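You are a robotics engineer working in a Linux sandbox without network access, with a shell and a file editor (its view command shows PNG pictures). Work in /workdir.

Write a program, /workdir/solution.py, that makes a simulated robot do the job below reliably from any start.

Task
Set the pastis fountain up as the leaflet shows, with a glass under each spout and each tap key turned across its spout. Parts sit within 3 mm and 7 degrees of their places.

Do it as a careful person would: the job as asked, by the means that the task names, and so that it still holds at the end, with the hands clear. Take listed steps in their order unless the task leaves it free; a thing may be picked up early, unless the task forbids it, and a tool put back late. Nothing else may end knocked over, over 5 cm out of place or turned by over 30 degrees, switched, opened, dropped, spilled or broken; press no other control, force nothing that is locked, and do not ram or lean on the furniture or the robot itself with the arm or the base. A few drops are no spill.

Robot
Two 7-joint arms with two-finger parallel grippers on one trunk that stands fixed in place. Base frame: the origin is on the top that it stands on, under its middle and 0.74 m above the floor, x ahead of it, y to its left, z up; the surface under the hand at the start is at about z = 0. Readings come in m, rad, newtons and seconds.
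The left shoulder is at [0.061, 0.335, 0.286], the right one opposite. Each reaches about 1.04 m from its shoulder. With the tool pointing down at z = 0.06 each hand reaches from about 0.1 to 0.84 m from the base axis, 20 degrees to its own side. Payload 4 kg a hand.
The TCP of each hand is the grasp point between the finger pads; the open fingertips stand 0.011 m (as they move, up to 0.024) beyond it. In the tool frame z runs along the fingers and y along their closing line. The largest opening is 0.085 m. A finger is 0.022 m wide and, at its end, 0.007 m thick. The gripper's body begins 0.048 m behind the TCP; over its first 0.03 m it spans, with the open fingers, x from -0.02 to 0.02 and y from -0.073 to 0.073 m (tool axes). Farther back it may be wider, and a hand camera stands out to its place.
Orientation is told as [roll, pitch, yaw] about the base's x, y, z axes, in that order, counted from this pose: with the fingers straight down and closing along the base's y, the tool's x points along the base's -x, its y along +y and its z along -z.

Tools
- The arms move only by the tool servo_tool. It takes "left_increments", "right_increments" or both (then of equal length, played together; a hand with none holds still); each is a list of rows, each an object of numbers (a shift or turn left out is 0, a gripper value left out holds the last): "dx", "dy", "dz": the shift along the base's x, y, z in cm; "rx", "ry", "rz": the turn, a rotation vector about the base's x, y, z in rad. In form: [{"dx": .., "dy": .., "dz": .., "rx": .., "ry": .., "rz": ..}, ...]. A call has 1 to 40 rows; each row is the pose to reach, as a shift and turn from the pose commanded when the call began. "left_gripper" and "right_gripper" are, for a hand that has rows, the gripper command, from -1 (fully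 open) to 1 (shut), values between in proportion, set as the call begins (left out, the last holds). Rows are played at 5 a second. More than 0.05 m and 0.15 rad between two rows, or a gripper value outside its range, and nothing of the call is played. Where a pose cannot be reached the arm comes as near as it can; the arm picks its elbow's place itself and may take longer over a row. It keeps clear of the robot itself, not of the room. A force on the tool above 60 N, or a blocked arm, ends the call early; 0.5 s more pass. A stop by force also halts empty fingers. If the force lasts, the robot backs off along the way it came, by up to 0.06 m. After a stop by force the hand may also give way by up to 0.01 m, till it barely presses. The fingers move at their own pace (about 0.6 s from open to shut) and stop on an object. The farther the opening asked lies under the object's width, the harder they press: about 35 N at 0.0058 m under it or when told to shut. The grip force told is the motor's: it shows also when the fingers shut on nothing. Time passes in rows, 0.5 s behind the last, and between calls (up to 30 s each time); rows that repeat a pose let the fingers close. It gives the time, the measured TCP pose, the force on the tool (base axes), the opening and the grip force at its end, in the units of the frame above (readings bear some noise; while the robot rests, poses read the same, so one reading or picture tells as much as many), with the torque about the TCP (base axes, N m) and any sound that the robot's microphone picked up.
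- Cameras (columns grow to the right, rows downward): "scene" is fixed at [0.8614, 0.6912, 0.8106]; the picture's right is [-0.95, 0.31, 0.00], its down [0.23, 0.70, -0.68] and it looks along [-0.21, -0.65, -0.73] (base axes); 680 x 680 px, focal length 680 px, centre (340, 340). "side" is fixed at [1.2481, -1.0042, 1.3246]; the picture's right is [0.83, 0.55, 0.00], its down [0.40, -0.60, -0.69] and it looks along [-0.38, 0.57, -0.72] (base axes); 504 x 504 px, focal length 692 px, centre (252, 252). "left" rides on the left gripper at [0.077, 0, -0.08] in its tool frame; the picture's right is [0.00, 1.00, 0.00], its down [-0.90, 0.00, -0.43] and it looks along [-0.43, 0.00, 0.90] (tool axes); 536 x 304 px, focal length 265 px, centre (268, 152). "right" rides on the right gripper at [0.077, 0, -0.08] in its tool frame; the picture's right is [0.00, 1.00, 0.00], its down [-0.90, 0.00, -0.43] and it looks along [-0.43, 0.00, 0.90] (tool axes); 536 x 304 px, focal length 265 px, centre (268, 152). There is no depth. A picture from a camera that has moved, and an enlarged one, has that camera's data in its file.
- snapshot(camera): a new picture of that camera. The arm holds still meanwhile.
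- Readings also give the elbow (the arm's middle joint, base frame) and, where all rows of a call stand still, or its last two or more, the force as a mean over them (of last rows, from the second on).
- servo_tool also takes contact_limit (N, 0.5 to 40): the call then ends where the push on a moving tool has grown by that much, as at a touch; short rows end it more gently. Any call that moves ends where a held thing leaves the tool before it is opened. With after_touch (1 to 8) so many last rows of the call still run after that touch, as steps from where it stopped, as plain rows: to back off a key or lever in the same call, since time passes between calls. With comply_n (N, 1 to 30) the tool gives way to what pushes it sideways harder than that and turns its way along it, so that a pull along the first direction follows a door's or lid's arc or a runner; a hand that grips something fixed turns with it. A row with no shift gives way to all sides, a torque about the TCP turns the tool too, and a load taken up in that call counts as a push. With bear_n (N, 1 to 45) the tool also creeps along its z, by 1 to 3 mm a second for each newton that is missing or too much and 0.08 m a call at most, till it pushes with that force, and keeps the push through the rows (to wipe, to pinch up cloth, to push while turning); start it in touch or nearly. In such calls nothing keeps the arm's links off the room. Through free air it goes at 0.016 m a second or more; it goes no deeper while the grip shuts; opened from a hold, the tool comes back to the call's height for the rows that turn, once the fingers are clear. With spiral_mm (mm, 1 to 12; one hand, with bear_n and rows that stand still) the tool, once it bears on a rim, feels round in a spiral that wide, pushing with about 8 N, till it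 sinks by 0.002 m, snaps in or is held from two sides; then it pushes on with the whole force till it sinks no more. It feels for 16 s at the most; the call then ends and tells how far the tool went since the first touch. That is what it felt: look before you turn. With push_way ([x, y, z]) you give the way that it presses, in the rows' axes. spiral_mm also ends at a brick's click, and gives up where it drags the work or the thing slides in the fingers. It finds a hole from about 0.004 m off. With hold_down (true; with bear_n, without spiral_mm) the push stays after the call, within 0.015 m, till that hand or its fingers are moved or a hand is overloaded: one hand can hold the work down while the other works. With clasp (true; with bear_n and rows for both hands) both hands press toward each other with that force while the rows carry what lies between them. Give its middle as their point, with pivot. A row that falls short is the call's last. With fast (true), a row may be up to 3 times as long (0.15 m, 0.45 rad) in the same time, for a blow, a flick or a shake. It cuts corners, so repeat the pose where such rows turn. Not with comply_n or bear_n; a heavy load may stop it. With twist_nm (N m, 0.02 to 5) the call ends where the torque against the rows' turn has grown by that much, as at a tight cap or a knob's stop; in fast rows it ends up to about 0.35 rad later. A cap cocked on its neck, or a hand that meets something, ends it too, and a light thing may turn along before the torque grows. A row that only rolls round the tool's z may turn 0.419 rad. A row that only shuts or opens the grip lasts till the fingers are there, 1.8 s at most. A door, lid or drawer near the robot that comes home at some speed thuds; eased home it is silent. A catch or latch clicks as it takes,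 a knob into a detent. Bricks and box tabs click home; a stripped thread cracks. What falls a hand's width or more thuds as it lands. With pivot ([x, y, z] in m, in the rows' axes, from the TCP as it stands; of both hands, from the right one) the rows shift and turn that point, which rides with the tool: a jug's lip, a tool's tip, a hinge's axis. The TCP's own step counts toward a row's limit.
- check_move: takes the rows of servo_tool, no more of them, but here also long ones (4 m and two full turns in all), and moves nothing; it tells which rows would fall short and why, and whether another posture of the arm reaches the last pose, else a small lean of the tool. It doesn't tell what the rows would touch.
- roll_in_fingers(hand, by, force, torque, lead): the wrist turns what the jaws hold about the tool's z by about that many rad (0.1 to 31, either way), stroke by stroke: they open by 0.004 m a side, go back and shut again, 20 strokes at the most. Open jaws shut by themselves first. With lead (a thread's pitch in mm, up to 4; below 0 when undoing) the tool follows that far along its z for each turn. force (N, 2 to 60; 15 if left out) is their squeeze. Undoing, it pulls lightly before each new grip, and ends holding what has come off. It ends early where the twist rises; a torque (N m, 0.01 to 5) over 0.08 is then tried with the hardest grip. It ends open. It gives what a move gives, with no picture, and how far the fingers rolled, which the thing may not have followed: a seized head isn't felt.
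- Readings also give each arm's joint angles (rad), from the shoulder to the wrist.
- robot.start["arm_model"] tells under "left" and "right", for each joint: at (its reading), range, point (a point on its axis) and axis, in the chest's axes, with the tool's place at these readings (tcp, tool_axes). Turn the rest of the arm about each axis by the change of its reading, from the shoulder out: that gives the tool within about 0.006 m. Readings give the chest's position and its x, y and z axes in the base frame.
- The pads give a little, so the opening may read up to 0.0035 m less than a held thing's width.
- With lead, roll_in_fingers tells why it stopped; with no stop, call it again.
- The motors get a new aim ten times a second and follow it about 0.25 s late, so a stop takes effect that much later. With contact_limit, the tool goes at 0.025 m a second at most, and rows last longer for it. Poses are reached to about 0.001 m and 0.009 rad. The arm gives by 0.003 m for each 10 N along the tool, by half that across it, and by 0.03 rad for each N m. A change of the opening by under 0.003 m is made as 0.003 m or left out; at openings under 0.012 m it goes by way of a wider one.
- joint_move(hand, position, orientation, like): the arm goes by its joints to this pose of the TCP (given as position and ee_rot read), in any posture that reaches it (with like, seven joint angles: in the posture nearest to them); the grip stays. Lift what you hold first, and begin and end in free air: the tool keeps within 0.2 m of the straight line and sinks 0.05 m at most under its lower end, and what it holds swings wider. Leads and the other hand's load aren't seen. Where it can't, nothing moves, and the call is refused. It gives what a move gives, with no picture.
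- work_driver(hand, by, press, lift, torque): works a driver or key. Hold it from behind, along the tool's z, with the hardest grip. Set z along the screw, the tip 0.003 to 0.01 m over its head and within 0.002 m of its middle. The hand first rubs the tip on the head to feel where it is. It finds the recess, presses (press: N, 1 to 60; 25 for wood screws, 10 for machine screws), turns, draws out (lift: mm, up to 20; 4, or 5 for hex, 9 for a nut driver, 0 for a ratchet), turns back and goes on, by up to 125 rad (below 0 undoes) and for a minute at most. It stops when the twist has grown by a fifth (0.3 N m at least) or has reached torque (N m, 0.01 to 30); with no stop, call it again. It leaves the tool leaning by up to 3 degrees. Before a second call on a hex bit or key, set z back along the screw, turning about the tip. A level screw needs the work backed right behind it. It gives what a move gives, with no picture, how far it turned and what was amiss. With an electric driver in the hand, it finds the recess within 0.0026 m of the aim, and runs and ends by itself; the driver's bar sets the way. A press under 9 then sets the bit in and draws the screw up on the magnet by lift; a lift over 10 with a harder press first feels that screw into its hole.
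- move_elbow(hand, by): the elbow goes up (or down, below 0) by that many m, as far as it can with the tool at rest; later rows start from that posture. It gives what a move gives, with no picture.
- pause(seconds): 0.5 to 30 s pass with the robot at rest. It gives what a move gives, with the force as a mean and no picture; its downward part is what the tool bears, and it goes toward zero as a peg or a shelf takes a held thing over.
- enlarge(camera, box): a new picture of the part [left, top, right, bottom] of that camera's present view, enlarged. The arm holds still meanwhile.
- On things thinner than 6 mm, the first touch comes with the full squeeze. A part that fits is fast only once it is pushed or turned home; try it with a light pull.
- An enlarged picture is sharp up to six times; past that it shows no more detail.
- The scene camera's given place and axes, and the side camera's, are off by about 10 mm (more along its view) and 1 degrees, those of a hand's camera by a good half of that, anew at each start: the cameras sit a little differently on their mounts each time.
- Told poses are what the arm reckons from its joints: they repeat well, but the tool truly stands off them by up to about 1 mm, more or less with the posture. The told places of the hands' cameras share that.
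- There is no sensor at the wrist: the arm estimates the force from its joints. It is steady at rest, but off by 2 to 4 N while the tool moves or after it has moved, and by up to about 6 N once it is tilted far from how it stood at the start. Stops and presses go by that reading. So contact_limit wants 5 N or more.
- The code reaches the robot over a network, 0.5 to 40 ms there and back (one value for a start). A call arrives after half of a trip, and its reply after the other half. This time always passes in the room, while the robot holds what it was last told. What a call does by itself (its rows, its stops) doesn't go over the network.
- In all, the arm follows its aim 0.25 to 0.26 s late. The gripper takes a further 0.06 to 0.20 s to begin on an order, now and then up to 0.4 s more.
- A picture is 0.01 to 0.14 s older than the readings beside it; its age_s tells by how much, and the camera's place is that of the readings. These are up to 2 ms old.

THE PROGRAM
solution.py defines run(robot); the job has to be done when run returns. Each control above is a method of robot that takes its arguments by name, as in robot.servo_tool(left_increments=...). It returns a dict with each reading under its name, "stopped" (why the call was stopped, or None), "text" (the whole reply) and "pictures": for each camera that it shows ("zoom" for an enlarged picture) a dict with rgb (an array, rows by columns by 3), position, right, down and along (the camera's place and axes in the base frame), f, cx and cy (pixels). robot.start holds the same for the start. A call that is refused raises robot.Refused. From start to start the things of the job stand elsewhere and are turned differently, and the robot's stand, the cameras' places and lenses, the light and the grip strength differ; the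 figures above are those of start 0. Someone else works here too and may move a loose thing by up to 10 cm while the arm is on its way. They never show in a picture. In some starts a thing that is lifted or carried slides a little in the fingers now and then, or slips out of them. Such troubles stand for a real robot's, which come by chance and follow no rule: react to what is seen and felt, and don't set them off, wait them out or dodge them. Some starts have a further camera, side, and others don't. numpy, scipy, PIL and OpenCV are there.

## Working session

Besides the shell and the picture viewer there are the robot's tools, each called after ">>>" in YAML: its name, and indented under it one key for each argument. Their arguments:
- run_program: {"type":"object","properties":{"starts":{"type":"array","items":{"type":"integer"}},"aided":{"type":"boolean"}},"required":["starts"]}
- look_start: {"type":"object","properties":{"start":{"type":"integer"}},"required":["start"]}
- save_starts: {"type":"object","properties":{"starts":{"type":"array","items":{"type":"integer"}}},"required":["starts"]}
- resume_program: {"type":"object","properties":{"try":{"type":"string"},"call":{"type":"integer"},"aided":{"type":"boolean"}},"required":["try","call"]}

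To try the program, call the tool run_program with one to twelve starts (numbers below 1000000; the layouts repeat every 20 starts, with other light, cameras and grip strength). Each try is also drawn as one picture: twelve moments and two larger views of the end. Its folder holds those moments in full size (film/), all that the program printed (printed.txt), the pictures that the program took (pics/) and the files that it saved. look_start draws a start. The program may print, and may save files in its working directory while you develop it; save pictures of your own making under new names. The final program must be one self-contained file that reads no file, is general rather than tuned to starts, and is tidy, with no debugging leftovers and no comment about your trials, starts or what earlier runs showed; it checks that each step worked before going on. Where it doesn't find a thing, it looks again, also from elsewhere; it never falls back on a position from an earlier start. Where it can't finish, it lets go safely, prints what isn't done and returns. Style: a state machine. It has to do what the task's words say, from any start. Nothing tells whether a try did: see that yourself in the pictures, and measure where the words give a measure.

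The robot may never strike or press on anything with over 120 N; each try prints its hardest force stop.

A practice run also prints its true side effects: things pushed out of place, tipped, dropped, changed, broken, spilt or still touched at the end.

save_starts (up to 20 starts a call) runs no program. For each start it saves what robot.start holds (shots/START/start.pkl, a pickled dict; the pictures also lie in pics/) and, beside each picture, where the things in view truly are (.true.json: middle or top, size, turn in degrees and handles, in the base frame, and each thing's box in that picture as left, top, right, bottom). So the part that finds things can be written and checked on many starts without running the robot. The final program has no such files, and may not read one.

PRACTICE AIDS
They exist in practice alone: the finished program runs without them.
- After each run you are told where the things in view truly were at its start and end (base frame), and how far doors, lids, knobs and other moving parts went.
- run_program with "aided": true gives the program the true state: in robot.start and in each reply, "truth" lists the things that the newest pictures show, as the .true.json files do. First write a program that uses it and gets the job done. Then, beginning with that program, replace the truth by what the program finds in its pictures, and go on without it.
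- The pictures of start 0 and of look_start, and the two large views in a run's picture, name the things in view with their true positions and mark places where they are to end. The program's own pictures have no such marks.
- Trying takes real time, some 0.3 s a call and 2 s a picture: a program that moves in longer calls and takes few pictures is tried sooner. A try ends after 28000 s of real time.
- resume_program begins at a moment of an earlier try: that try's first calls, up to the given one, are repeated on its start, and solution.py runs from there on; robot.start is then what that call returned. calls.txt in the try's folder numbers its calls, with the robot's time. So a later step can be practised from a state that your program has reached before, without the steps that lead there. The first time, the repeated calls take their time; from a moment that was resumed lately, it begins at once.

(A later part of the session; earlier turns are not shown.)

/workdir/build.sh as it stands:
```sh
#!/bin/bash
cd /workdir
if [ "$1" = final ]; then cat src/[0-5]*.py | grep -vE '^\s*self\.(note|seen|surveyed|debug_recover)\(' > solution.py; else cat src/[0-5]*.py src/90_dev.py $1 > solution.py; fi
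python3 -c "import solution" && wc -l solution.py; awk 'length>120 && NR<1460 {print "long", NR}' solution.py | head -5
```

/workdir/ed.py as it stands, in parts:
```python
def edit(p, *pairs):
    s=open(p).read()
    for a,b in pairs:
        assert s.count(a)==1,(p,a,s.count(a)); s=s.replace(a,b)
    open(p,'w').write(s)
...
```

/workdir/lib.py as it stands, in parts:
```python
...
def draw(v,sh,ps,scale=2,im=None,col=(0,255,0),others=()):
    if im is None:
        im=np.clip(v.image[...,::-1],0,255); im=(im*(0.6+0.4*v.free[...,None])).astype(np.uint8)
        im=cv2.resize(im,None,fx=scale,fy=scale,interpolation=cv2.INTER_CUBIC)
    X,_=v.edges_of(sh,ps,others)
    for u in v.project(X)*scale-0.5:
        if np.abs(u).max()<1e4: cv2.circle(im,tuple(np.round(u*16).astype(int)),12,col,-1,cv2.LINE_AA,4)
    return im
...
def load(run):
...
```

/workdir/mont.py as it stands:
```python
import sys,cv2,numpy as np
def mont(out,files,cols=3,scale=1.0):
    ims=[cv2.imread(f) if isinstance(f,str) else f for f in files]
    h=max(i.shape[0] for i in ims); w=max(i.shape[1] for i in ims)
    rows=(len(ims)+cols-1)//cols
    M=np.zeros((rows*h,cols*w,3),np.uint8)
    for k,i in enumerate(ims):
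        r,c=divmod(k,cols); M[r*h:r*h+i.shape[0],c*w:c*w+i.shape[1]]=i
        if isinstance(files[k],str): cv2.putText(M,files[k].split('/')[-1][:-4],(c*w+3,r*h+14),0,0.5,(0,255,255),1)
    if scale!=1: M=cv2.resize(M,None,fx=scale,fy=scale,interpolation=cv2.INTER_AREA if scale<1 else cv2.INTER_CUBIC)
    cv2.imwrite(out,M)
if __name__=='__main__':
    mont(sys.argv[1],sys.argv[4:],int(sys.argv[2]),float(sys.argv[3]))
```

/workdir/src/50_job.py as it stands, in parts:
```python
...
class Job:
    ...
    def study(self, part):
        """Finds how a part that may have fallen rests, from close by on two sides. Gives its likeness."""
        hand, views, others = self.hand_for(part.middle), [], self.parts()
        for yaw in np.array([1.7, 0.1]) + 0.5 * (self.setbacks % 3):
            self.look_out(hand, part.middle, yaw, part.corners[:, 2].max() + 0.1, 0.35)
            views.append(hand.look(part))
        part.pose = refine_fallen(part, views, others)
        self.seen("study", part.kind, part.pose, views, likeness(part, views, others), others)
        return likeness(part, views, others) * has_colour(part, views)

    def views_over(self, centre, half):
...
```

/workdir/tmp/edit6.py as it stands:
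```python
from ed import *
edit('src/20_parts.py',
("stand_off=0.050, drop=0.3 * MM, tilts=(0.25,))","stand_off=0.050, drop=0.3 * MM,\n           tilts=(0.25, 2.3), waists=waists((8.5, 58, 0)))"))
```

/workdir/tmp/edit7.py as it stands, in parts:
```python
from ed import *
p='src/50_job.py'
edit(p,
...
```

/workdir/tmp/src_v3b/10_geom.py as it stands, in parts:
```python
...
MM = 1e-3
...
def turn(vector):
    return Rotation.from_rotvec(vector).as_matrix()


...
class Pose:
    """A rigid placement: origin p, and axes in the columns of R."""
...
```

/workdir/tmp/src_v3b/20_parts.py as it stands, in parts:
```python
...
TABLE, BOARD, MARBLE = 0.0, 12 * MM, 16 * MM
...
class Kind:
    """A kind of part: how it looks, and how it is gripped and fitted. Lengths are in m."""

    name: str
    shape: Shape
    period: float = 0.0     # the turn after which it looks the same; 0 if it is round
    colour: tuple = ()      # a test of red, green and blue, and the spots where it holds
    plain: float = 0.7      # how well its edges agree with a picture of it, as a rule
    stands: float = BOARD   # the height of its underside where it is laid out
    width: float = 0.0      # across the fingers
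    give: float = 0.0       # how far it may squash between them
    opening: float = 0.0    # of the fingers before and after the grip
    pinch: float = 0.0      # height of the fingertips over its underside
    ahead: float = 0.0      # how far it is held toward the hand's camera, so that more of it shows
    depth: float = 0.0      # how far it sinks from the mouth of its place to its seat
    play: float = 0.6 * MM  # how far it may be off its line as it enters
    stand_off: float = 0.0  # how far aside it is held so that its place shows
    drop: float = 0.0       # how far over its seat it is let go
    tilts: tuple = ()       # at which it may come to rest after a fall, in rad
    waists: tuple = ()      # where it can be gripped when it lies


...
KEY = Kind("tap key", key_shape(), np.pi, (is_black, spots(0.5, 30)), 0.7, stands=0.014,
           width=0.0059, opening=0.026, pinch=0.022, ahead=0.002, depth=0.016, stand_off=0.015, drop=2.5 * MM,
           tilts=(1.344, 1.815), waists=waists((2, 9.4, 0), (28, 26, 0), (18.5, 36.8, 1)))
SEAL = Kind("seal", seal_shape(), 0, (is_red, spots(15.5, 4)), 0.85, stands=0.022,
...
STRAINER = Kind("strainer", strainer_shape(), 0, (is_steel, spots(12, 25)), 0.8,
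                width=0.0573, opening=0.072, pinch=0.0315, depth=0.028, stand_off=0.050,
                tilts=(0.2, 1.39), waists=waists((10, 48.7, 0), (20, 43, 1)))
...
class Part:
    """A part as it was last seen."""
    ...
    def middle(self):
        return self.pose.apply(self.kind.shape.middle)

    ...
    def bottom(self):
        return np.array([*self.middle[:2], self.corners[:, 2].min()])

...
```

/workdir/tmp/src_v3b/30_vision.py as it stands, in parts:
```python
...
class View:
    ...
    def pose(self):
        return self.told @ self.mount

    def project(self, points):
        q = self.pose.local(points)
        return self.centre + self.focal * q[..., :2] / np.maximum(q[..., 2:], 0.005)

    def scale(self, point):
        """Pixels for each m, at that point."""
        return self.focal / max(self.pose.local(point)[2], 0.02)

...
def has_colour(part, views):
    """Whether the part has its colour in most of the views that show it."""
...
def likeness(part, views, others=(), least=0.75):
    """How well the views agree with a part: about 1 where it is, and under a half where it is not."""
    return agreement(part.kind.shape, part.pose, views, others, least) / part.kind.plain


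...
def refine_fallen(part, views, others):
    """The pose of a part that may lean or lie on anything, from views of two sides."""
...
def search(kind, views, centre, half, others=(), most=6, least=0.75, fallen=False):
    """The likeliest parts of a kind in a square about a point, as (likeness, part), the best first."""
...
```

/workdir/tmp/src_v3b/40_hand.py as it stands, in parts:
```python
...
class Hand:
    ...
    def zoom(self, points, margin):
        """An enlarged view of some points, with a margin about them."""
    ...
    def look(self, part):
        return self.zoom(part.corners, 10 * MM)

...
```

```bash
cd /workdir; cat nt.sh; ./nt.sh 047_start132 250 330 | cut -c1-220; sed -n '/^def search(/,/^def refine(/p' src/30_vision.py; cat lib.py
```

```text
#!/bin/bash
# nt.sh RUN FROM TO : compact notes
awk -v a=$2 -v b=$3 '{n=substr($1,2)+0; if(n>=a&&n<=b) print}' /workdir/runs/$1/notes.txt | sed -E 's/ t[0-9.]+\]/]/; s/ +/ /g; s/\[ /[/g; s/ \]/]/g; s/truth (\[[^]]*\]) \[[^]]*\]/T\1/'
[252] load tap key 0.61 [0.6408 0.3665 0.0139] 92.1 t0.2 moved [0. -0.03 -0.01] [0.1 0.1 0.]
[259] recover at [0.4948 0.4285 0.1184] 0.0851 0.1
[270] study tap key 0.37 [0.5387 0.4158 -0.0127] -18.2 t5.2
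[278] study tap key 0.4 [0.6468 0.334 0.0292] 164.3 t86.2
[282] study tap key 0.29 [0.6552 0.395 0.0333] 101.6 t94.4
[286] study tap key 0.29 [0.6594 0.3718 0.0026] -85.5 t36.8
[290] study tap key 0.21 [0.5816 0.2474 0.0122] 105.5 t7.2
[299] study tap key 0.67 [0.5973 -0.1129 -0.0234] 1.9 t17.6
[303] study tap key 0.71 [0.6132 -0.1097 -0.0304] 4.5 t9.1
[307] study tap key 0.67 [0.6503 -0.1092 -0.0235] 1.4 t12.9
[311] study tap key 0.37 [0.6454 -0.0399 -0.0219] 19.2 t20.1
[321] study tap key 0.42 [0.6924 -0.0226 0.0245] 42.1 t3.5
[321] recover at [0.6839 -0.0254 0.1769] 0.0851 0.0
[326] check glass 1.2 [0.6622 0.1161 0.0163] 2.9 t0.2 moved [0.18 1.1 0.34] [-0. -0.2 0.1]
[327] check glass 1.17 [0.5488 0.11 0.0164] 2.9 t0.2 moved [-0.21 0.65 0.37] [-0.1 -0.1 0.]
[328] check crown 1.09 [0.6085 0.0558 0.1078] 3.1 t0.1 moved [-0.5 0.05 -0.24] [-0.1 -0.1 0.3]
def search(kind, views, centre, half, others=(), most=6, least=0.75, fallen=False):
    """The likeliest parts of a kind in a square about a point, as (likeness, part), the best first."""
    tile = min(half, 0.04)
    step = min(max(2.5 * MM, kind.shape.radius / 25), tile / 4)
    poses, shifts, peaks = resting_poses(kind, fallen, step), grid(tile, step), []
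    side = round(np.sqrt(len(shifts)))
    for middle in grid(tile * np.ceil(half / tile), 2 * tile) + [*centre[:2], 0]:
        near = [view for view in views if view.shows(middle + grid(1.5 * tile, tile)).any()]
        if near:
            scores = np.array([scan(kind.shape, pose.shifted(middle), shifts, near, 0.6 * step, least=least)
                               for pose in poses])
            best = scores.max(0)
            for i in np.flatnonzero(best == ndimage.maximum_filter(best.reshape(side, side), 7).ravel()):
                peaks.append((best[i], Part(kind, poses[scores[:, i].argmax()].shifted(middle + shifts[i]))))
    parts = []
    for _, part in sorted(peaks, key=lambda peak: -peak[0])[:40 * most]:
        if (len(parts) < most and all(np.linalg.norm(part.middle - other.middle) > 6 * MM for other in parts)
                and has_colour(part, views) and not any(part.overlaps(other) for other in others)):
            parts.append(part)
    slack = [5 * MM] * 3 + [0.1, 0.1, 0.2] if fallen else standing(0.01, 0.3 if kind.period else 1e-4)
    for part in parts:
        part.pose = fit(kind.shape, part.pose, views, slack, others=others)
    return sorted(((likeness(part, views, others, least), part) for part in parts), key=lambda find: -find[0])
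import glob,pickle,time
for _f in sorted(glob.glob('/workdir/src/[1-5]*.py')): exec(compile(open(_f).read(),_f,'exec'))
from mont import mont
np.set_printoptions(precision=4,suppress=True,linewidth=200)
NAMES={'fountain foot':FOOT,'fountain stem':STEM,'pastis glass':GLASS,'tap crown':CROWN,'tap key':KEY,'red seal':SEAL,'glass globe':GLOBE,'ice strainer':STRAINER,'fountain lid':LID}
def tpose(t): return upright([*t['centre'][:2],t['foot_top_z'][0]],np.radians(t['yaw']))
def draw(v,sh,ps,scale=2,im=None,col=(0,255,0),others=()):
    if im is None:
        im=np.clip(v.image[...,::-1],0,255); im=(im*(0.6+0.4*v.free[...,None])).astype(np.uint8)
        im=cv2.resize(im,None,fx=scale,fy=scale,interpolation=cv2.INTER_CUBIC)
    X,_=v.edges_of(sh,ps,others)
    for u in v.project(X)*scale-0.5:
        if np.abs(u).max()<1e4: cv2.circle(im,tuple(np.round(u*16).astype(int)),12,col,-1,cv2.LINE_AA,4)
    return im
import json,os
KINDS={k.name:k for k in NAMES.values()}
def unpack(d):
    p=dict(d['picture']); p['rgb']=cv2.imdecode(p['rgb'],1); v=View(p,Pose(*d['mount'])); v.free=cv2.imdecode(d['free'],0); v.picture=p; return v
def load(run):
    d=glob.glob(f'/workdir/runs/{run.rstrip("/")}')[0]; L=pickle.load(open(d+'/log.pkl','rb'))
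    for l in L:
        l['views']=[unpack(v) for v in l['views']]
        for k in ('pose','before','foot'):
            if l.get(k): l[k]=Pose(*l[k])
        if 'kind' in l: l['kind']=KINDS[l['kind']]
        l['others']=[Part(KINDS[n],Pose(p,R)) for n,p,R in l.get('others',[])]
    return L
def pics(run):
    out=[]
    for f in sorted(glob.glob(f'/workdir/runs/{run}*/pics/*_zoom.png')):
        j=json.load(open(f[:-3]+'json')); j['rgb']=cv2.imread(f)[...,::-1].copy(); out.append(j)
    return out
```

```bash
cd /workdir; cat > tmp/k1.py <<'E'
from lib import *
ims=[]
for run,lo,hi,true in (('047_start132',259,280,[0.549,0.413,0.021]),('047_start135',296,320,[0.578,0.401,0.021])):
    L=load(run)
    S=[l for l in L if l['tag']=='survey' and lo<=l['call']<=hi]
    for l in S[:2]:
        print(run,l['call'],l['centre'],[(o.kind.name,o.pose.p.round(3)) for o in l['others'] if o.pose.p[1]>0.2])
        for v in l['views']:
            u=v.project(np.array([true]))[0]; print(u,v.image.shape,v.scale(np.array(true)))
            im=np.clip(v.image[...,::-1],0,255).astype(np.uint8).copy()
            cv2.circle(im,tuple(int(x) for x in u),40,(0,255,0),1)
            ims.append(cv2.resize(im,(670,380)))
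while len(ims)%2: ims.append(ims[0]*0)
cv2.imwrite('tmp/k1.png',np.vstack([np.hstack(ims[i:i+2]) for i in range(0,len(ims),2)]))
E
python tmp/k1.py; sed -n '/^def likeness/,/^def search/p' src/30_vision.py
```

```text
047_start132 266 [0.4948 0.4285 0.    ] [('strainer', array([0.603, 0.249, 0.012])), ('globe', array([0.49 , 0.279, 0.012])), ('lid', array([0.679, 0.297, 0.012])), ('tap key', array([0.668, 0.427, 0.014]))]
[207.2862 175.5615] (304, 536, 3) 1117.8225522878367
[245.5534  97.3958] (304, 536, 3) 1216.9289188290613
047_start132 274 [ 0.6083  0.3457 -0.    ] [('strainer', array([0.603, 0.249, 0.012])), ('globe', array([0.49 , 0.279, 0.012])), ('lid', array([0.679, 0.297, 0.012])), ('tap key', array([0.668, 0.427, 0.014]))]
[334.7108 154.1293] (304, 536, 3) 775.95647816179
[254.3441 195.7591] (304, 536, 3) 725.3010574884161
047_start135 304 [0.5256 0.4155 0.    ] [('strainer', array([0.612, 0.265, 0.012])), ('lid', array([0.689, 0.312, 0.012])), ('tap key', array([0.679, 0.443, 0.014])), ('globe', array([0.509, 0.303, 0.012]))]
[209.1298 176.4658] (304, 536, 3) 1120.186977201033
[243.3464  99.3233] (304, 536, 3) 1212.8504414208758
047_start135 312 [ 0.5791  0.3334 -0.    ] [('strainer', array([0.612, 0.265, 0.012])), ('lid', array([0.689, 0.312, 0.012])), ('tap key', array([0.679, 0.443, 0.014])), ('globe', array([0.509, 0.303, 0.012]))]
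[296.422  172.3273] (304, 536, 3) 749.5574434971008
[226.6627 160.05  ] (304, 536, 3) 763.5685132559042
def likeness(part, views, others=(), least=0.75):
    """How well the views agree with a part: about 1 where it is, and under a half where it is not."""
    return agreement(part.kind.shape, part.pose, views, others, least) / part.kind.plain


def refine(part, views, others=(), least=0.75):
    """The exact pose of a part that rests on something, from a pose that is some mm off."""
    kind, shape = part.kind, part.kind.shape
    turns = kind.period or part.lies
    yaws = np.arange(-3, 4) * 1.5 * MM / shape.radius if turns else [0.0]
    poses = [part.pose.turned(UP * yaw, part.middle) for yaw in yaws]
    pose = sweep(shape, poses, grid(8 * MM, 0.5 * MM), views, 0.4 * MM, others, least)
    if kind is STEM:
        poses = [pose.turned(pose.R[:, 2] * yaw, pose.p) for yaw in np.arange(0, QUARTER, 0.05)]
        pose = sweep(Shape(shape.bodies[1]), poses, np.zeros((1, 3)), views, 0.0)
    return fit(shape, pose, views, standing(2 * MM, 0.05 if turns else 1e-4), 1.5 * MM, others)


def held_key_poses(pose, view, tool, lifted):
    """The poses that agree with the near end of a held key's wing, where brass gives way to black.
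    Little else of the key shows. Once lifted, it may have slid down the pads and pitched."""
    wing = (pose.apply(KEY.shape.bodies[1].corners) - view.pose.p) @ tool.R
    x, _, z = wing[np.argmax(wing[:, 0] / wing[:, 2])]
    gaps, found = np.arange(12, -16, -0.08) * MM, []
    for aside in wing[:, 1].mean() + np.linspace(-1.5, 1.5, 7) * MM:
        line = view.pose.p + (np.outer(gaps, [1, 0, 0]) + [x, aside, z]) @ tool.R.T
        colours = ndimage.gaussian_filter1d(view.image[view.cells(view.project(line))], 2, axis=0)
        change = np.linalg.norm(np.gradient(np.sqrt(colours), axis=0), axis=1)
        brass = np.flatnonzero(0.8 * colours[:, 0] - colours[:, 2] > 18).max(initial=0)
        found.append(gaps[np.argmax(change * (np.abs(gaps - gaps[brass]) < 0.5 * MM))])
    gap = np.median(found)
    if not lifted or gap < 0:
        return [pose.shifted(tool.R[:, 0] * gap)]
    down = -gap * z / (x + gap)
    slid, pitches = pose.shifted(tool.R[:, 2] * down), np.linspace(-1, 1, 11) * min(0.07, 0.02 * down / MM)
    return [slid.turned(tool.R[:, 1] * pitch, slid.apply(UP * 30 * MM)) for pitch in pitches]


def refine_held(part, view, tool, lifted):
    """The likeness and the pose of a part that may have slid and turned between the fingers of a tool."""
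    kind = part.kind

    def best_of(poses, shifts, blur, slack):
        pose = sweep(kind.shape, poses, np.array(shifts) * MM @ tool.R.T, [view], blur, (), 0.3)
        slack = [*np.multiply(slack, MM), 0.02, 0.02, 0.02 if kind.period else 1e-4]
        pose = fit(kind.shape, pose, [view], slack, 2 * MM, (), tool.R)
        return likeness(Part(kind, pose), [view], (), 0.3), pose

    if kind is KEY:
        shifts = box([0], np.arange(-1.5, 1.6, 0.25) if lifted else [0], [0])
        slack = (0.2, 1 if lifted else 0.02, 0.1)
        return best_of(held_key_poses(part.pose, view, tool, lifted), shifts, 0.3 * MM, slack)
    slides = box(np.arange(-10, 10, 0.7), (-1, 0, 1), np.arange(-5, 9, 0.7) if lifted else [0])
    score, pose = best_of([part.pose], slides, 0.5 * MM, (2, 1, 2 if lifted else 0.3))
    if lifted and score < 1:
        angles = np.linspace(-0.09, 0.09, 7)
        turns = box([0], angles, angles) if kind is CROWN else box(angles, angles, [0])
        poses = [part.pose.turned(tool.R @ vector, part.pose.apply(UP * kind.pinch)) for vector in turns]
        score, pose = max((score, pose), best_of(poses, slides[::2], 0.7 * MM, (2, 1, 2)), key=lambda find: find[0])
    return score, pose


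def refine_fallen(part, views, others):
    """The pose of a part that may lean or lie on anything, from views of two sides."""
    kind, shape, steps = part.kind, part.kind.shape, np.arange(-7, 8) * MM
    guesses = [sweep(shape, [part.pose], np.array(box(steps, steps, steps)), views, 0.8 * MM, others)]
    angles, steps = np.arange(-2, 3) * 3 * MM / max(shape.radius, shape.height / 2), steps[3:12:2]
    for _ in range(3):
        pose, turns = guesses[-1], box(angles, angles, angles if kind.period else [0])
        poses = [pose.turned(pose.R @ vector, pose.apply(shape.middle)) for vector in turns]
        guesses.append(sweep(shape, poses, np.array(box(steps, steps, steps)), views, 0.8 * MM, others))
    finds = []
    for pose in guesses[0], guesses[-1]:
        for reach in (4 * MM, 2 * MM):
            pose = fit(shape, pose, views, [4 * MM] * 3 + [0.1] * 3, reach, others)
        surface = min((TABLE, BOARD, MARBLE, kind.stands), key=lambda height: abs(height - pose.p[2]))
        if pose.tilt < 0.05 and abs(pose.p[2] - surface) < 2 * MM:
            pose = upright([*pose.apply(shape.middle)[:2], surface], pose.yaw)
        finds.append(Part(kind, refine(Part(kind, pose), views, others)))
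    return max(finds, key=lambda find: likeness(find, views, others) - 0.2 * find.pose.tilt).pose


def resting_poses(kind, fallen, step):
    """The poses in which a part may be found, with its middle over the origin."""
    shape, poses = kind.shape, []
    for tilt in (0.0, *kind.tilts) if fallen else (0.0,):
        pose = Pose(R=turn([tilt, 0, 0]))
        pose.p -= [*pose.apply(shape.middle)[:2], pose.apply(shape.corners)[:, 2].min()]
        lever = max(shape.radius if kind.period else 0, np.sin(tilt) * shape.height / 2, MM)
        yaws = np.arange(0, 2 * np.pi if tilt else kind.period or 0.1, np.clip(2.5 * step / lever, 0.1, 0.4))
        heights = {TABLE, BOARD, MARBLE, BOARD if tilt else kind.stands} if fallen else {kind.stands}
        poses += [upright(UP * height, yaw) @ pose for height in heights for yaw in yaws]
    return poses


def search(kind, views, centre, half, others=(), most=6, least=0.75, fallen=False):
```

View /workdir/tmp/k1.png

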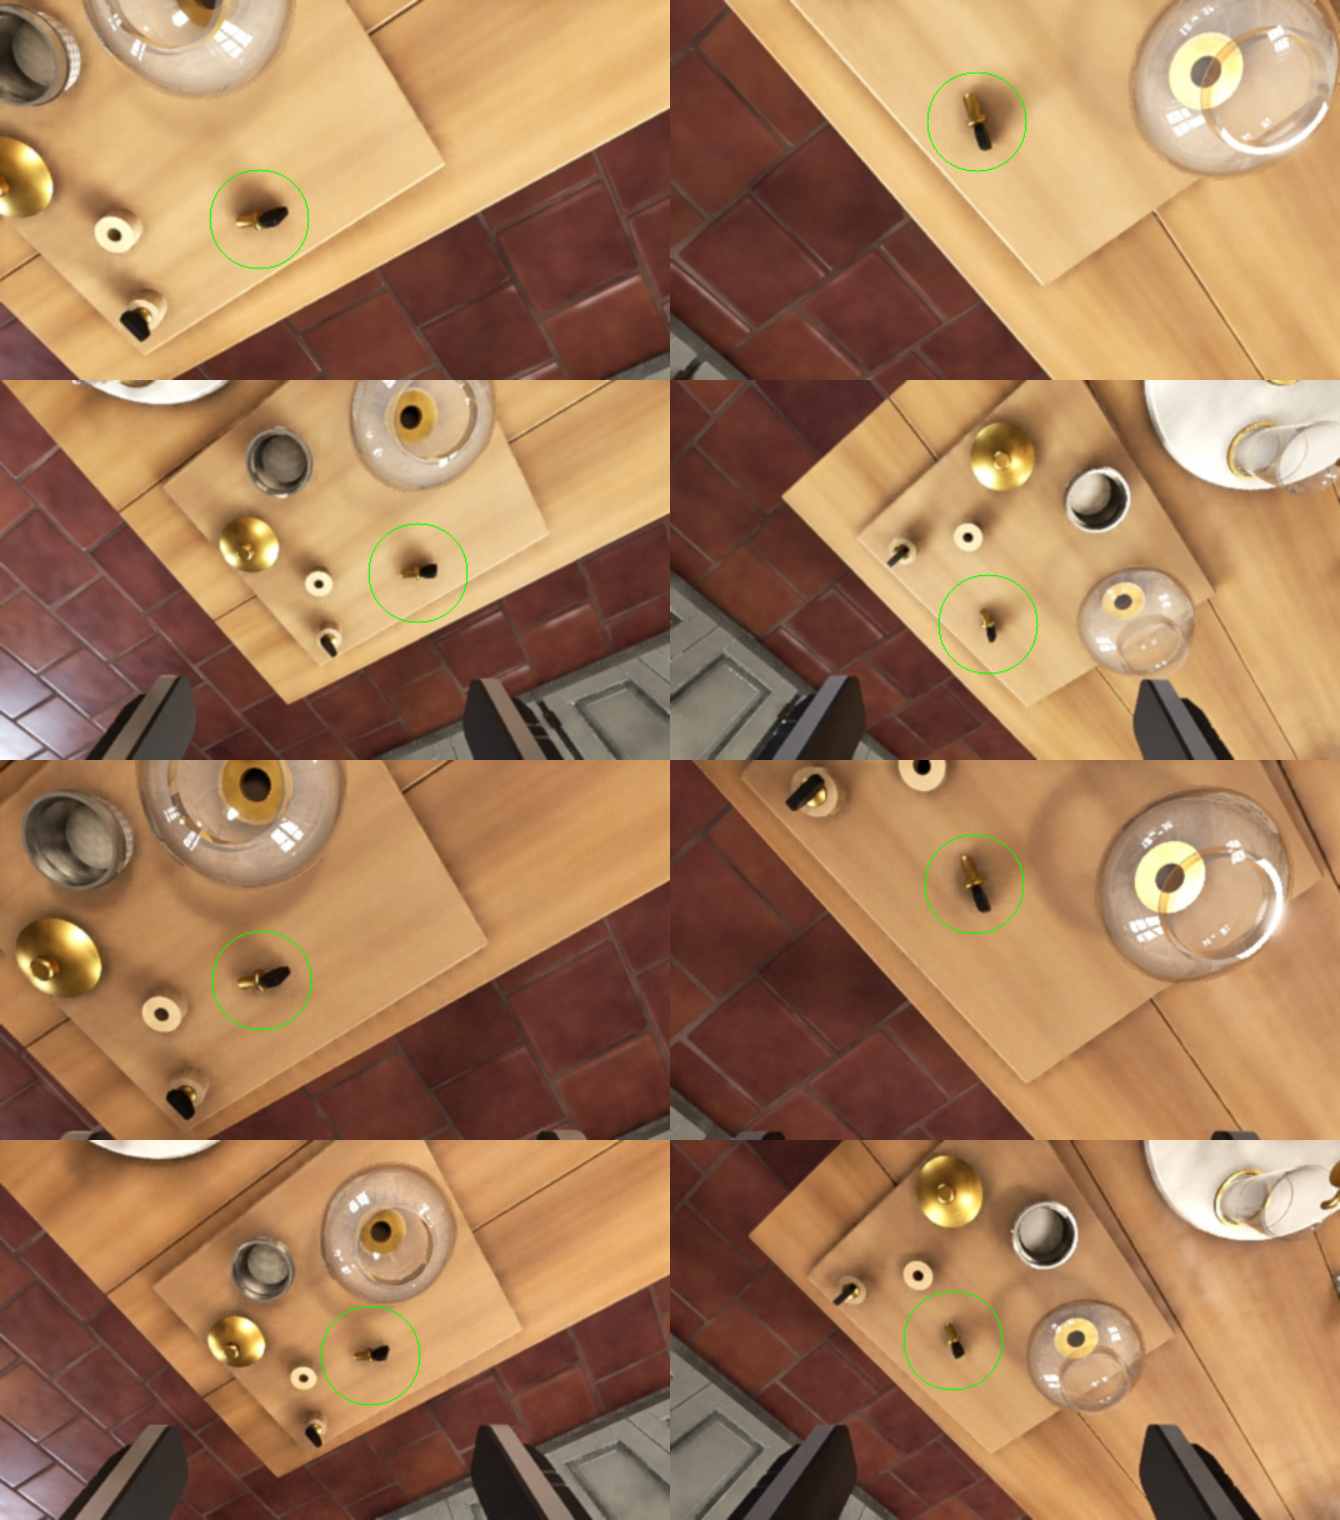

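```bash
cd /workdir; python - <<'E'
from ed import *
edit('src/30_vision.py',
('''    for tilt in (0.0, *kind.tilts) if fallen else (0.0,):
        pose = Pose(R=turn([tilt, 0, 0]))
''','''    falls = [(tilt, 0, 0) for tilt in kind.tilts] + [(0, tilt, 0) for tilt in kind.on_edge]
    for vector in [(0, 0, 0)] + falls * fallen:
        tilt, pose = sum(vector), Pose(R=turn(vector))
'''))
edit('src/20_parts.py',
('''    tilts: tuple = ()       # at which it may come to rest after a fall, in rad
''','''    tilts: tuple = ()       # about its x, at which it may come to rest after a fall, in rad
    on_edge: tuple = ()     # the like about its y, if it is not round
'''),
('''tilts=(1.344, 1.815), waists''','''tilts=(1.344, 1.815), on_edge=(1.26,), waists'''))
edit('src/50_job.py',
('''        return likeness(part, views, others) * has_colour(part, views)
''','''        return likeness(part, views, others) * (has_colour(part, views) and part.bottom[2] > TABLE - 6 * MM)
'''))
E
grep -n "^def turn(" -A4 src/10_geom.py
cat > tmp/k2.py <<'E'
from lib import *
for run,lo,hi,true in (('047_start132',259,280,[0.549,0.413,0.021]),('047_start135',296,320,[0.578,0.401,0.021])):
    L=load(run)
    S=[l for l in L if l['tag']=='survey' and lo<=l['call']<=hi]
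    for l,half in zip(S[:2],(0.14,0.2)):
        t=time.time()
        f=search(KEY,l['views'],l['centre'],half,l['others'],8,fallen=True)
        print(run,l['call'],round(time.time()-t),[(round(s,2),p.middle.round(3),round(p.pose.tilt,2)) for s,p in f[:3]])
E
python tmp/k2.py; cat tmp/mkresume.py
```

```text
22:def turn(vector):
23-    return Rotation.from_rotvec(vector).as_matrix()
24-
25-
26-def turn_z(angle):
047_start132 266 79 [(np.float64(0.68), array([0.54 , 0.416, 0.016]), np.float64(0.03)), (np.float64(0.38), array([0.356, 0.499, 0.021]), np.float64(1.25)), (np.float64(0.37), array([0.382, 0.502, 0.009]), np.float64(1.28))]
047_start132 274 120 [(np.float64(0.68), array([0.549, 0.413, 0.021]), np.float64(1.3)), (np.float64(0.59), array([0.641, 0.353, 0.025]), np.float64(1.32)), (np.float64(0.56), array([0.645, 0.38 , 0.027]), np.float64(1.78))]
047_start135 304 54 [(np.float64(0.62), array([0.569, 0.403, 0.016]), np.float64(0.08)), (np.float64(0.43), array([0.65 , 0.381, 0.021]), np.float64(0.04)), (np.float64(0.42), array([0.404, 0.494, 0.025]), np.float64(1.28))]
047_start135 312 78 [(np.float64(0.77), array([0.576, 0.401, 0.021]), np.float64(1.25)), (np.float64(0.56), array([0.656, 0.37 , 0.025]), np.float64(1.34)), (np.float64(0.51), array([0.62 , 0.242, 0.033]), np.float64(0.02))]
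# mkresume.py RUN START CALL : hook that restores the job as it was at a call where the load was lost
from lib import *
import sys,base64,zlib
run,start,call=sys.argv[1],sys.argv[2],int(sys.argv[3])
st=pickle.load(open(f'shots/{start}/start.pkl','rb'))
st={k:v for k,v in st.items() if k not in('text','truth')}
st['pictures']={s:{**{k:v for k,v in st['pictures'][s].items() if k in('position','right','down','along','f','cx','cy')},'rgb':np.zeros_like(st['pictures'][s]['rgb'])} for s in('left','right')}
L=load(run); l=next(l for l in L if l['tag']=='survey' and l['call']>call)
surveys=[x for x in L if x['tag']=='survey'][:2]
mounts=[(x['views'][0].mount.p,x['views'][0].mount.R) for x in surveys]
parts=[(p.kind.name,p.pose.p,p.pose.R) for p in l['others']]
holders=[x['pose'].p for x in L if x['tag']=='examine' and x['kind'] in (KEY,SEAL) and x['call']<60 and x['score']>0.7]
blob=base64.b64encode(zlib.compress(pickle.dumps((st,mounts,parts,holders,l['centre'])))).decode()
open('tmp/99_resume.py','w').write(f'''
import base64, zlib
ST, MOUNTS, PARTS, HOLDERS, LOSTAT = pickle.loads(base64.b64decode("{blob}") and zlib.decompress(base64.b64decode("{blob}")))
def run(robot):
    spy = Spy(robot); spy.start = ST; job = Job(spy)
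    kinds = {{k.name: k for k in NAMES.values()}}
    for hand, m in zip(job.hands, MOUNTS):
        hand.take_readings(robot.start); hand.aim = hand.pose; hand.mount = Pose(*m)
    for name, p, R in PARTS:
        part = Part(kinds[name], Pose(p, R))
        places = [pl for pl in job.places if pl.kind is part.kind and pl not in job.fitted and (pl.base is None or pl.base in job.fitted)]
        places = [pl for pl in places if pl.base is None or np.linalg.norm(job.seat(pl).p - p) < 0.01]
        if places: job.fitted[places[0]] = part
        else: job.loose.append(part)
    job.foot_seen_by = {{h: job.foot.pose for h in job.hands}}
    job.holders = [p * [1, 1, 0] + spots(12, 30) for p in HOLDERS]
    job.lost = Pose(LOSTAT); job.resume = job.get_ready = job.choose
    try: job.run()
    except Exception: print(traceback.format_exc()[-700:])
    open('notes.txt', 'w').write(NOTES.getvalue()); pickle.dump(LOG, open('log.pkl', 'wb')); pickle.dump(TRACE, open('trace.pkl', 'wb'))
''')
```

```bash
cd /workdir; cat > tmp/k3.py <<'E'
from lib import *
ims=[]
for run,lo,hi,true in (('047_start132',259,280,[0.549,0.413,0.021]),('047_start135',296,320,[0.578,0.401,0.021])):
    L=load(run)
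    l=[l for l in L if l['tag']=='study' and lo<=l['call']<=hi][0]
    t=time.time(); part=Part(KEY,l['pose']); print(part.middle,l['score'])
    f=search(KEY,l['views'],part.middle,0.02,l['others'],3,fallen=True)
    print(run,l['call'],round(time.time()-t),[(round(s,2),p.middle.round(3),round(p.pose.tilt,2)) for s,p in f[:3]])
    p=f[0][1]; p.pose=refine_fallen(p,l['views'],l['others']); print(likeness(p,l['views'],l['others']),p.middle,p.pose.tilt,p.pose.R[2],round(time.time()-t))
    ims+= [draw(v,KEY.shape,p.pose,1) for v in l['views']]
cv2.imwrite('tmp/k1.png',np.vstack([np.hstack(ims[i:i+2]) for i in range(0,len(ims),2)]))
E
python tmp/k3.py
```

```text
[0.5404 0.4155 0.0057] 0.36973324802459473
047_start132 270 1 [(np.float64(1.0), array([0.548, 0.413, 0.022]), np.float64(1.26)), (np.float64(0.36), array([0.537, 0.416, 0.018]), np.float64(0.06))]
0.9840289745081386 [0.5484 0.4131 0.0215] 1.2573142106489363 [-0.9513  0.0024  0.3084] 4
[0.5664 0.4029 0.0152] 0.2786963876492931
047_start135 308 1 [(np.float64(0.97), array([0.577, 0.401, 0.021]), np.float64(1.27))]
0.9653675416138776 [0.577  0.4006 0.0209] 1.2663301980873574 [-0.954   0.0008  0.2998] 5
```

View /workdir/tmp/k1.png

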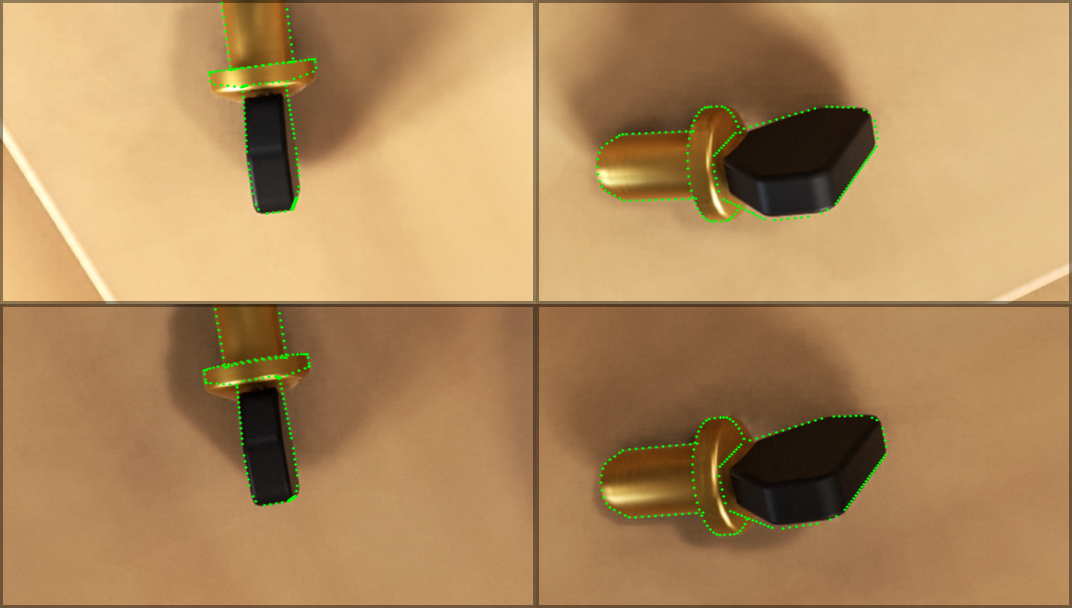

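```bash
cd /workdir; python - <<'E'
from ed import *
edit('src/50_job.py',
('''            views.append(hand.look(part))
        part.pose = refine_fallen(part, views, others)
''','''            views.append(hand.zoom(part.corners, 15 * MM))
        guesses = [part] + [find for _, find in search(part.kind, views, part.middle, 0.02, others, 3, fallen=True)[:1]]
        for guess in guesses:
            guess.pose = refine_fallen(guess, views, others)
            if likeness(guess, views, others) > 0.9:
                break
        part.pose = max(guesses, key=lambda guess: likeness(guess, views, others)).pose
'''))
E
sed -n '/    def study/,/    def views_over/p' src/50_job.py; ls shots | tr '\n' ' '; grep -n -E "^ *(25[5-9]|26[0-2]) " runs/047_start132/calls.txt | cut -c1-150;  sed -n '255,262p' runs/047_start132/calls.txt | cut -c1-150
```

```text
    def study(self, part):
        """Finds how a part that may have fallen rests, from close by on two sides. Gives its likeness."""
        hand, views, others = self.hand_for(part.middle), [], self.parts()
        for yaw in np.array([1.7, 0.1]) + 0.5 * (self.setbacks % 3):
            self.look_out(hand, part.middle, yaw, part.corners[:, 2].max() + 0.1, 0.35)
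            views.append(hand.zoom(part.corners, 15 * MM))
        guesses = [part] + [find for _, find in search(part.kind, views, part.middle, 0.02, others, 3, fallen=True)[:1]]
        for guess in guesses:
            guess.pose = refine_fallen(guess, views, others)
            if likeness(guess, views, others) > 0.9:
                break
        part.pose = max(guesses, key=lambda guess: likeness(guess, views, others)).pose
        self.seen("study", part.kind, part.pose, views, likeness(part, views, others), others)
        return likeness(part, views, others) * (has_colour(part, views) and part.bottom[2] > TABLE - 6 * MM)

    def views_over(self, centre, half):
0 1 10 11 12 122 13 14 15 16 17 18 19 2 3 4 5 53 6 60 61 62 63 64 65 66 67 68 69 7 70 71 72 73 74 75 76 77 78 79 8 80 81 82 83 84 85 86 87 88 89 9 90 91 92 93 94 95 96 97 98 255:255 485.1 s servo_tool
256:256 487.5 s servo_tool
257:257 491.2 s servo_tool
258:258 492.6 s servo_tool
259:259 493.9 s servo_tool
260:260 494.6 s servo_tool
261:261 496.0 s servo_tool
262:262 501.3 s servo_tool
255 485.1 s servo_tool
256 487.5 s servo_tool
257 491.2 s servo_tool
258 492.6 s servo_tool
259 493.9 s servo_tool
260 494.6 s servo_tool
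261 496.0 s servo_tool
262 501.3 s servo_tool
```

>>> save_starts:
  starts: [132,135]

```text
shots/132: start.pkl, pics/000_scene.true.json, pics/000_right.true.json, pics/000_left.true.json, pics/000_side.true.json
shots/135: start.pkl, pics/000_scene.true.json, pics/000_right.true.json, pics/000_left.true.json, pics/000_side.true.json
```

```bash
cd /workdir; python tmp/mkresume.py 047_start132 132 259 && cat tmp/99_resume.py tmp/89_lay.py | sed "s/^LAY = .*/LAY = [(STRAINER, 'left')]/" > tmp/99b.py && ./build.sh tmp/99b.py
```

```text
1764 solution.py
```

>>> resume_program:
  try: "047_start132"
  call: 259

```text
start 132: the program ran to its end; ended at 1942 s after 450 calls; force stops 0; side effects: none; picture: runs/049_start132/film.png
truly, at the start (base frame, m): fountain foot middle [0.608, 0.056, 0.021], turned 93.0 degrees; fountain stem middle [0.69, -0.147, 0.063], turned 92.0 degrees; pastis glass middle [0.459, 0.413, 0.049], turned 93.0 degrees; pastis glass middle [0.696, -0.325, 0.049], turned 92.0 degrees; pastis glass middle [0.693, -0.235, 0.049], turned 92.0 degrees; pastis glass middle [0.549, 0.417, 0.049], turned 93.0 degrees; tap crown middle [0.548, -0.19, 0.035], turned 92.0 degrees; tap key middle [0.668, 0.427, 0.033], turned 93.0 degrees; tap key middle [0.613, -0.323, 0.033], turned 92.0 degrees; tap key middle [0.553, -0.325, 0.033], turned 92.0 degrees; tap key middle [0.641, 0.366, 0.033], turned 93.0 degrees; red seal middle [0.483, -0.318, 0.025], turned 92.0 degrees; glass globe middle [0.49, 0.279, 0.067], turned 93.0 degrees; ice strainer middle [0.603, 0.249, 0.033], turned 93.0 degrees; fountain lid middle [0.679, 0.297, 0.03], turned 93.0 degrees; fountain leaflet middle [0.283, -0.157, 0.133], turned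 80.0 degrees
truly, at the end (base frame, m): fountain foot middle [0.608, 0.056, 0.021], turned 93.0 degrees; fountain stem middle [0.609, 0.056, 0.071], turned 93.0 degrees; pastis glass middle [0.662, 0.116, 0.053], turned 92.0 degrees; pastis glass middle [0.555, -0.003, 0.053], turned 93.0 degrees; pastis glass middle [0.669, 0.003, 0.053], turned 92.0 degrees; pastis glass middle [0.549, 0.11, 0.053], turned 72.0 degrees; tap crown middle [0.609, 0.056, 0.131], turned 93.0 degrees; tap key middle [0.648, 0.101, 0.135], turned 138.0 degrees; tap key middle [0.654, 0.015, 0.135], turned 48.0 degrees; tap key middle [0.568, 0.01, 0.135], turned 139.0 degrees; tap key middle [0.564, 0.096, 0.135], turned -132.0 degrees; red seal middle [0.609, 0.056, 0.136], turned 92.0 degrees; glass globe middle [0.609, 0.055, 0.193], turned 93.0 degrees; ice strainer middle [0.576, 0.276, 0.041], turned -152.0 degrees; fountain lid middle [0.679, 0.297, 0.03], turned 93.0 degrees; dark fountain parts board middle [0.568, 0.328, 0.015], turned 93.0 degrees
grasp: the tap key has left the fingers
LAY strainer 232
carry: the left hand did not get there: out of reach
hunt: the strainer is not found
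hunt: the strainer is not found
hunt: the strainer is not found
hunt: the strainer is not found
hunt: the strainer is not found
Not done: strainer, lid
```

```bash
cd /workdir; ./nt.sh 049_start132 0 290 | cut -c1-150 | grep -v -E 'examine|sight|insert|check|approach' | head -70; cat > tmp/k1.py <<'E'
from lib import *
ims=[]
L=load('049_start132')
true=[0.576,0.276,0.041]
for l in [l for l in L if l['tag'] in('survey','study') and l['call']>=232][:4]:
    for v in l['views']:
        im=draw(v,l['kind'].shape,l['pose'],1) if 'kind' in l else np.clip(v.image[...,::-1],0,255).astype(np.uint8).copy()
        ims.append(im)
cv2.imwrite('tmp/k1.png',np.vstack([np.hstack(ims[i:i+2]) for i in range(0,len(ims),2)]))
E
python tmp/k1.py
```

```text
[9] study tap key 1.04 [0.5654 0.408 0.0156] 162.4 t73.2
[15] follow strainer [0.603 0.2492 0.012] 1.0474 []
[15] follow globe [0.4897 0.2791 0.012] 0.2691 [(np.float64(0.31), array([0.52 , 0.3033, 0.012]))]
[15] follow lid [0.679 0.2968 0.012] 0.9407 []
[15] follow tap key [0.5654 0.408 0.0156] 0.5678 []
[24] load tap key 0.64 [0.668 0.4276 0.0143] 92.5 t0.3 moved [0.02 -0.51 -0.01] [0.1 -0.4 0.]
[25] recover at [0.6683 0.4299 0.0851] 0.0016 0.0
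[35] study tap key 1.19 [0.6685 0.427 0.0155] 92.5 t1.1
[41] follow strainer [0.603 0.2492 0.012] 1.0057 []
[41] follow globe [0.4897 0.2791 0.012] 1.0267 []
[41] follow lid [0.679 0.2968 0.012] 0.9088 []
[41] follow tap key [0.5654 0.408 0.0156] 0.6321 []
[50] load tap key 0.51 [0.6679 0.426 0.0155] 92.3 t1.5 moved [0. -0.09 -0.] [0.1 -0.3 0.]
[55] load tap key 0.81 [0.6481 0.1003 0.1469] 138.1 t0.5 moved [-0.49 -0.32 0.01] [0.1 0.2 0.]
[57] load tap key 0.88 [0.6484 0.1008 0.1336] 138.1 t0.3 moved [-0.01 0.07 0.01] [0.1 0.1 0.]
[71] load tap key 0.47 [0.6127 -0.3227 0.0139] 91.8 t0.3 moved [-0.01 0.32 0.] [-0.1 0.1 0.]
[77] load tap key 0.97 [0.6546 0.0154 0.1468] 48.6 t0.3 moved [0.67 -0.47 -0.01] [-0.1 -0.1 -0.]
[79] load tap key 1.01 [0.6539 0.0155 0.1338] 48.6 t0.4 moved [0.02 -0. -0.01] [-0.1 -0.1 -0.]
[92] load tap key 0.43 [0.5534 -0.3245 0.0144] 91.9 t0.2 moved [-0. 0.01 -0.] [-0.1 0.2 0.]
[98] load tap key 0.95 [0.5695 0.0103 0.1473] 138.7 t0.3 moved [0.37 0.42 -0.01] [0. -0.1 -0.]
[101] load tap key 0.97 [0.5686 0.0108 0.1335] 138.6 t0.2 moved [0.05 -0.03 -0.02] [-0. -0.1 -0.]
[129] load tap key 1.17 [0.5451 0.1343 0.2043] -90.7 t0.7 moved [0.01 1. 0.] [-0.3 -0.1 0.]
[136] load tap key 1.03 [0.564 0.0954 0.1472] -131.8 t0.4 moved [-0.06 -0.01 -0.01] [-0.1 0.2 0.]
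[138] load tap key 1.01 [0.5639 0.0958 0.1339] -131.7 t0.2 moved [-0.06 -0.04 -0.01] [-0.1 0.2 0.]
[165] load seal 1.01 [0.4829 -0.3175 0.0221] -0.1 t0.4 moved [0.41 0.34 -0.08] [0.4 -0.2 0.]
[171] load seal 1.03 [0.6092 0.0552 0.1684] -0.1 t0.2 moved [0.13 -0.28 -0.43] [-0.3 -0.3 0.]
[178] load seal 0.99 [0.6091 0.0554 0.1561] -0.1 t0.4 moved [0.01 -0.03 -0.01] [-0.1 -0.1 0.]
[206] load globe 0.99 [0.4891 0.2794 0.0122] -0.1 t0.2 moved [-0.95 0.14 -0.19] [0.2 -0.1 0.]
[211] load globe 0.92 [0.6088 0.0559 0.1688] -0.0 t0.3 moved [0.16 0.1 -0.32] [-0. -0. -0.]
[215] load globe 0.94 [0.6083 0.0553 0.1564] -0.0 t0.3 moved [-0.05 0.03 0.02] [0. 0. 0.]
[228] load strainer 1.09 [0.6021 0.2497 0.0115] 0.0 t0.2 moved [-0.57 0.26 -0.14] [0.1 -0. -0.]
[234] recover at [0.5071 0.2924 0.0708] 0.0851 0.2
[245] study strainer 0.36 [0.5727 0.2798 0.0043] 92.1 t9.1
[249] study strainer 0.52 [0.686 0.2396 0.0325] -179.1 t93.8
[253] study strainer 0.49 [0.6442 0.2407 0.0215] -170.3 t95.8
[262] study strainer 0.32 [0.6122 -0.3392 -0.0024] -176.3 t11.3
[266] study strainer 0.52 [0.5974 -0.1398 0.0078] -1.9 t99.2
[276] study strainer 0.5 [0.6272 -0.0656 0.0234] 0.8 t75.2
[281] study strainer 0.52 [0.3846 0.0081 0.0158] 155.2 t88.8
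[281] recover at [0.4105 0.0107 0.1653] 0.0848 0.0
```

View /workdir/tmp/k1.png

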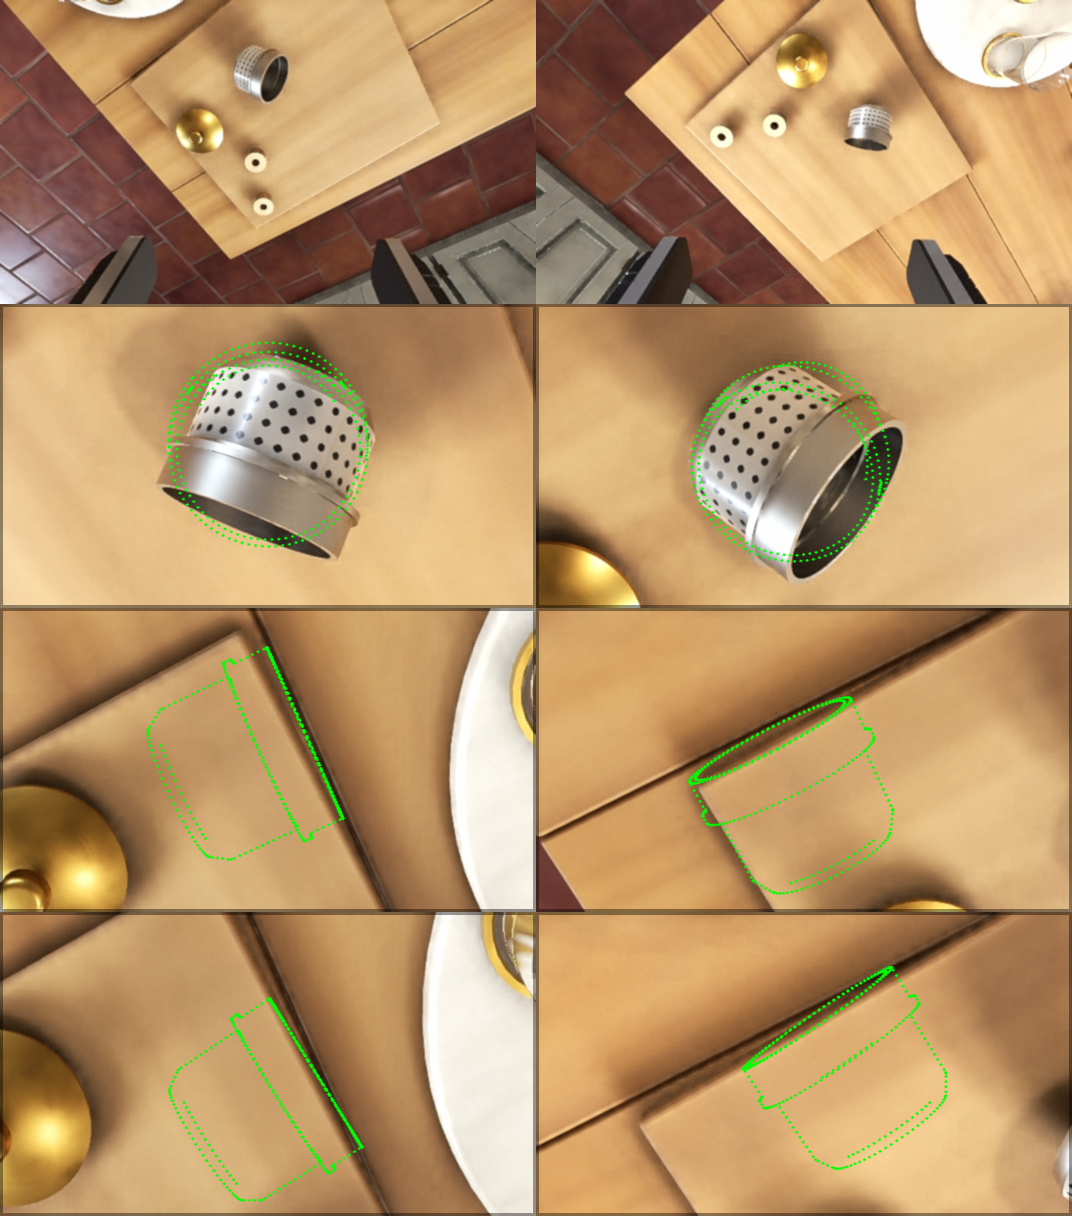

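```bash
cd /workdir; sed -n '/^def has_colour/,/^def likeness/p' src/30_vision.py; cat > tmp/k3.py <<'E'
from lib import *
L=load('049_start132')
l=[l for l in L if l['tag']=='study' and l['call']==245][0]
V=l['views']; true=np.array([0.576,0.276,0.041])
for tl in (1.39,1.55,1.71):
    K=replace(STRAINER,tilts=(tl,),colour=())
    t=time.time()
    f=search(K,V,true,0.02,l['others'],3,fallen=True)
    print(tl,round(time.time()-t),[(round(s,2),p.middle.round(3),round(p.pose.tilt,2),has_colour(Part(STRAINER,p.pose),V)) for s,p in f[:3]])
p=f[0][1]; p.pose=refine_fallen(p,V,l['others']); print(likeness(p,V,l['others']),p.middle,p.pose.tilt,p.bottom)
cv2.imwrite('tmp/k1.png',np.hstack([draw(v,STRAINER.shape,p.pose,1) for v in V]))
E
python tmp/k3.py
```

```text
def has_colour(part, views):
    """Whether the part has its colour in most of the views that show it."""
    if not part.kind.colour:
        return True
    test, points = part.kind.colour[0], part.pose.apply(part.kind.colour[1])
    votes = [test(*np.median(view.image[view.cells(view.project(points[shown]))], axis=0))
             for view in views for shown in [view.shows(points)] if shown.any()]
    return 2 * sum(votes) >= len(votes)


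def likeness(part, views, others=(), least=0.75):
1.39 1 [(np.float64(0.29), array([0.577, 0.277, 0.029]), np.float64(0.09), np.True_), (np.float64(0.19), array([0.562, 0.292, 0.044]), np.float64(1.42), np.True_)]
1.55 0 [(np.float64(0.3), array([0.574, 0.273, 0.042]), np.float64(1.53), np.True_), (np.float64(0.17), array([0.565, 0.295, 0.045]), np.float64(1.54), np.True_)]
1.71 0 [(np.float64(0.29), array([0.577, 0.277, 0.029]), np.float64(0.09), np.True_), (np.float64(0.17), array([0.562, 0.292, 0.042]), np.float64(1.72), np.True_)]
0.35809393351907726 [0.5762 0.2784 0.0217] 0.08392129147263687 [ 0.5762  0.2784 -0.0005]
```

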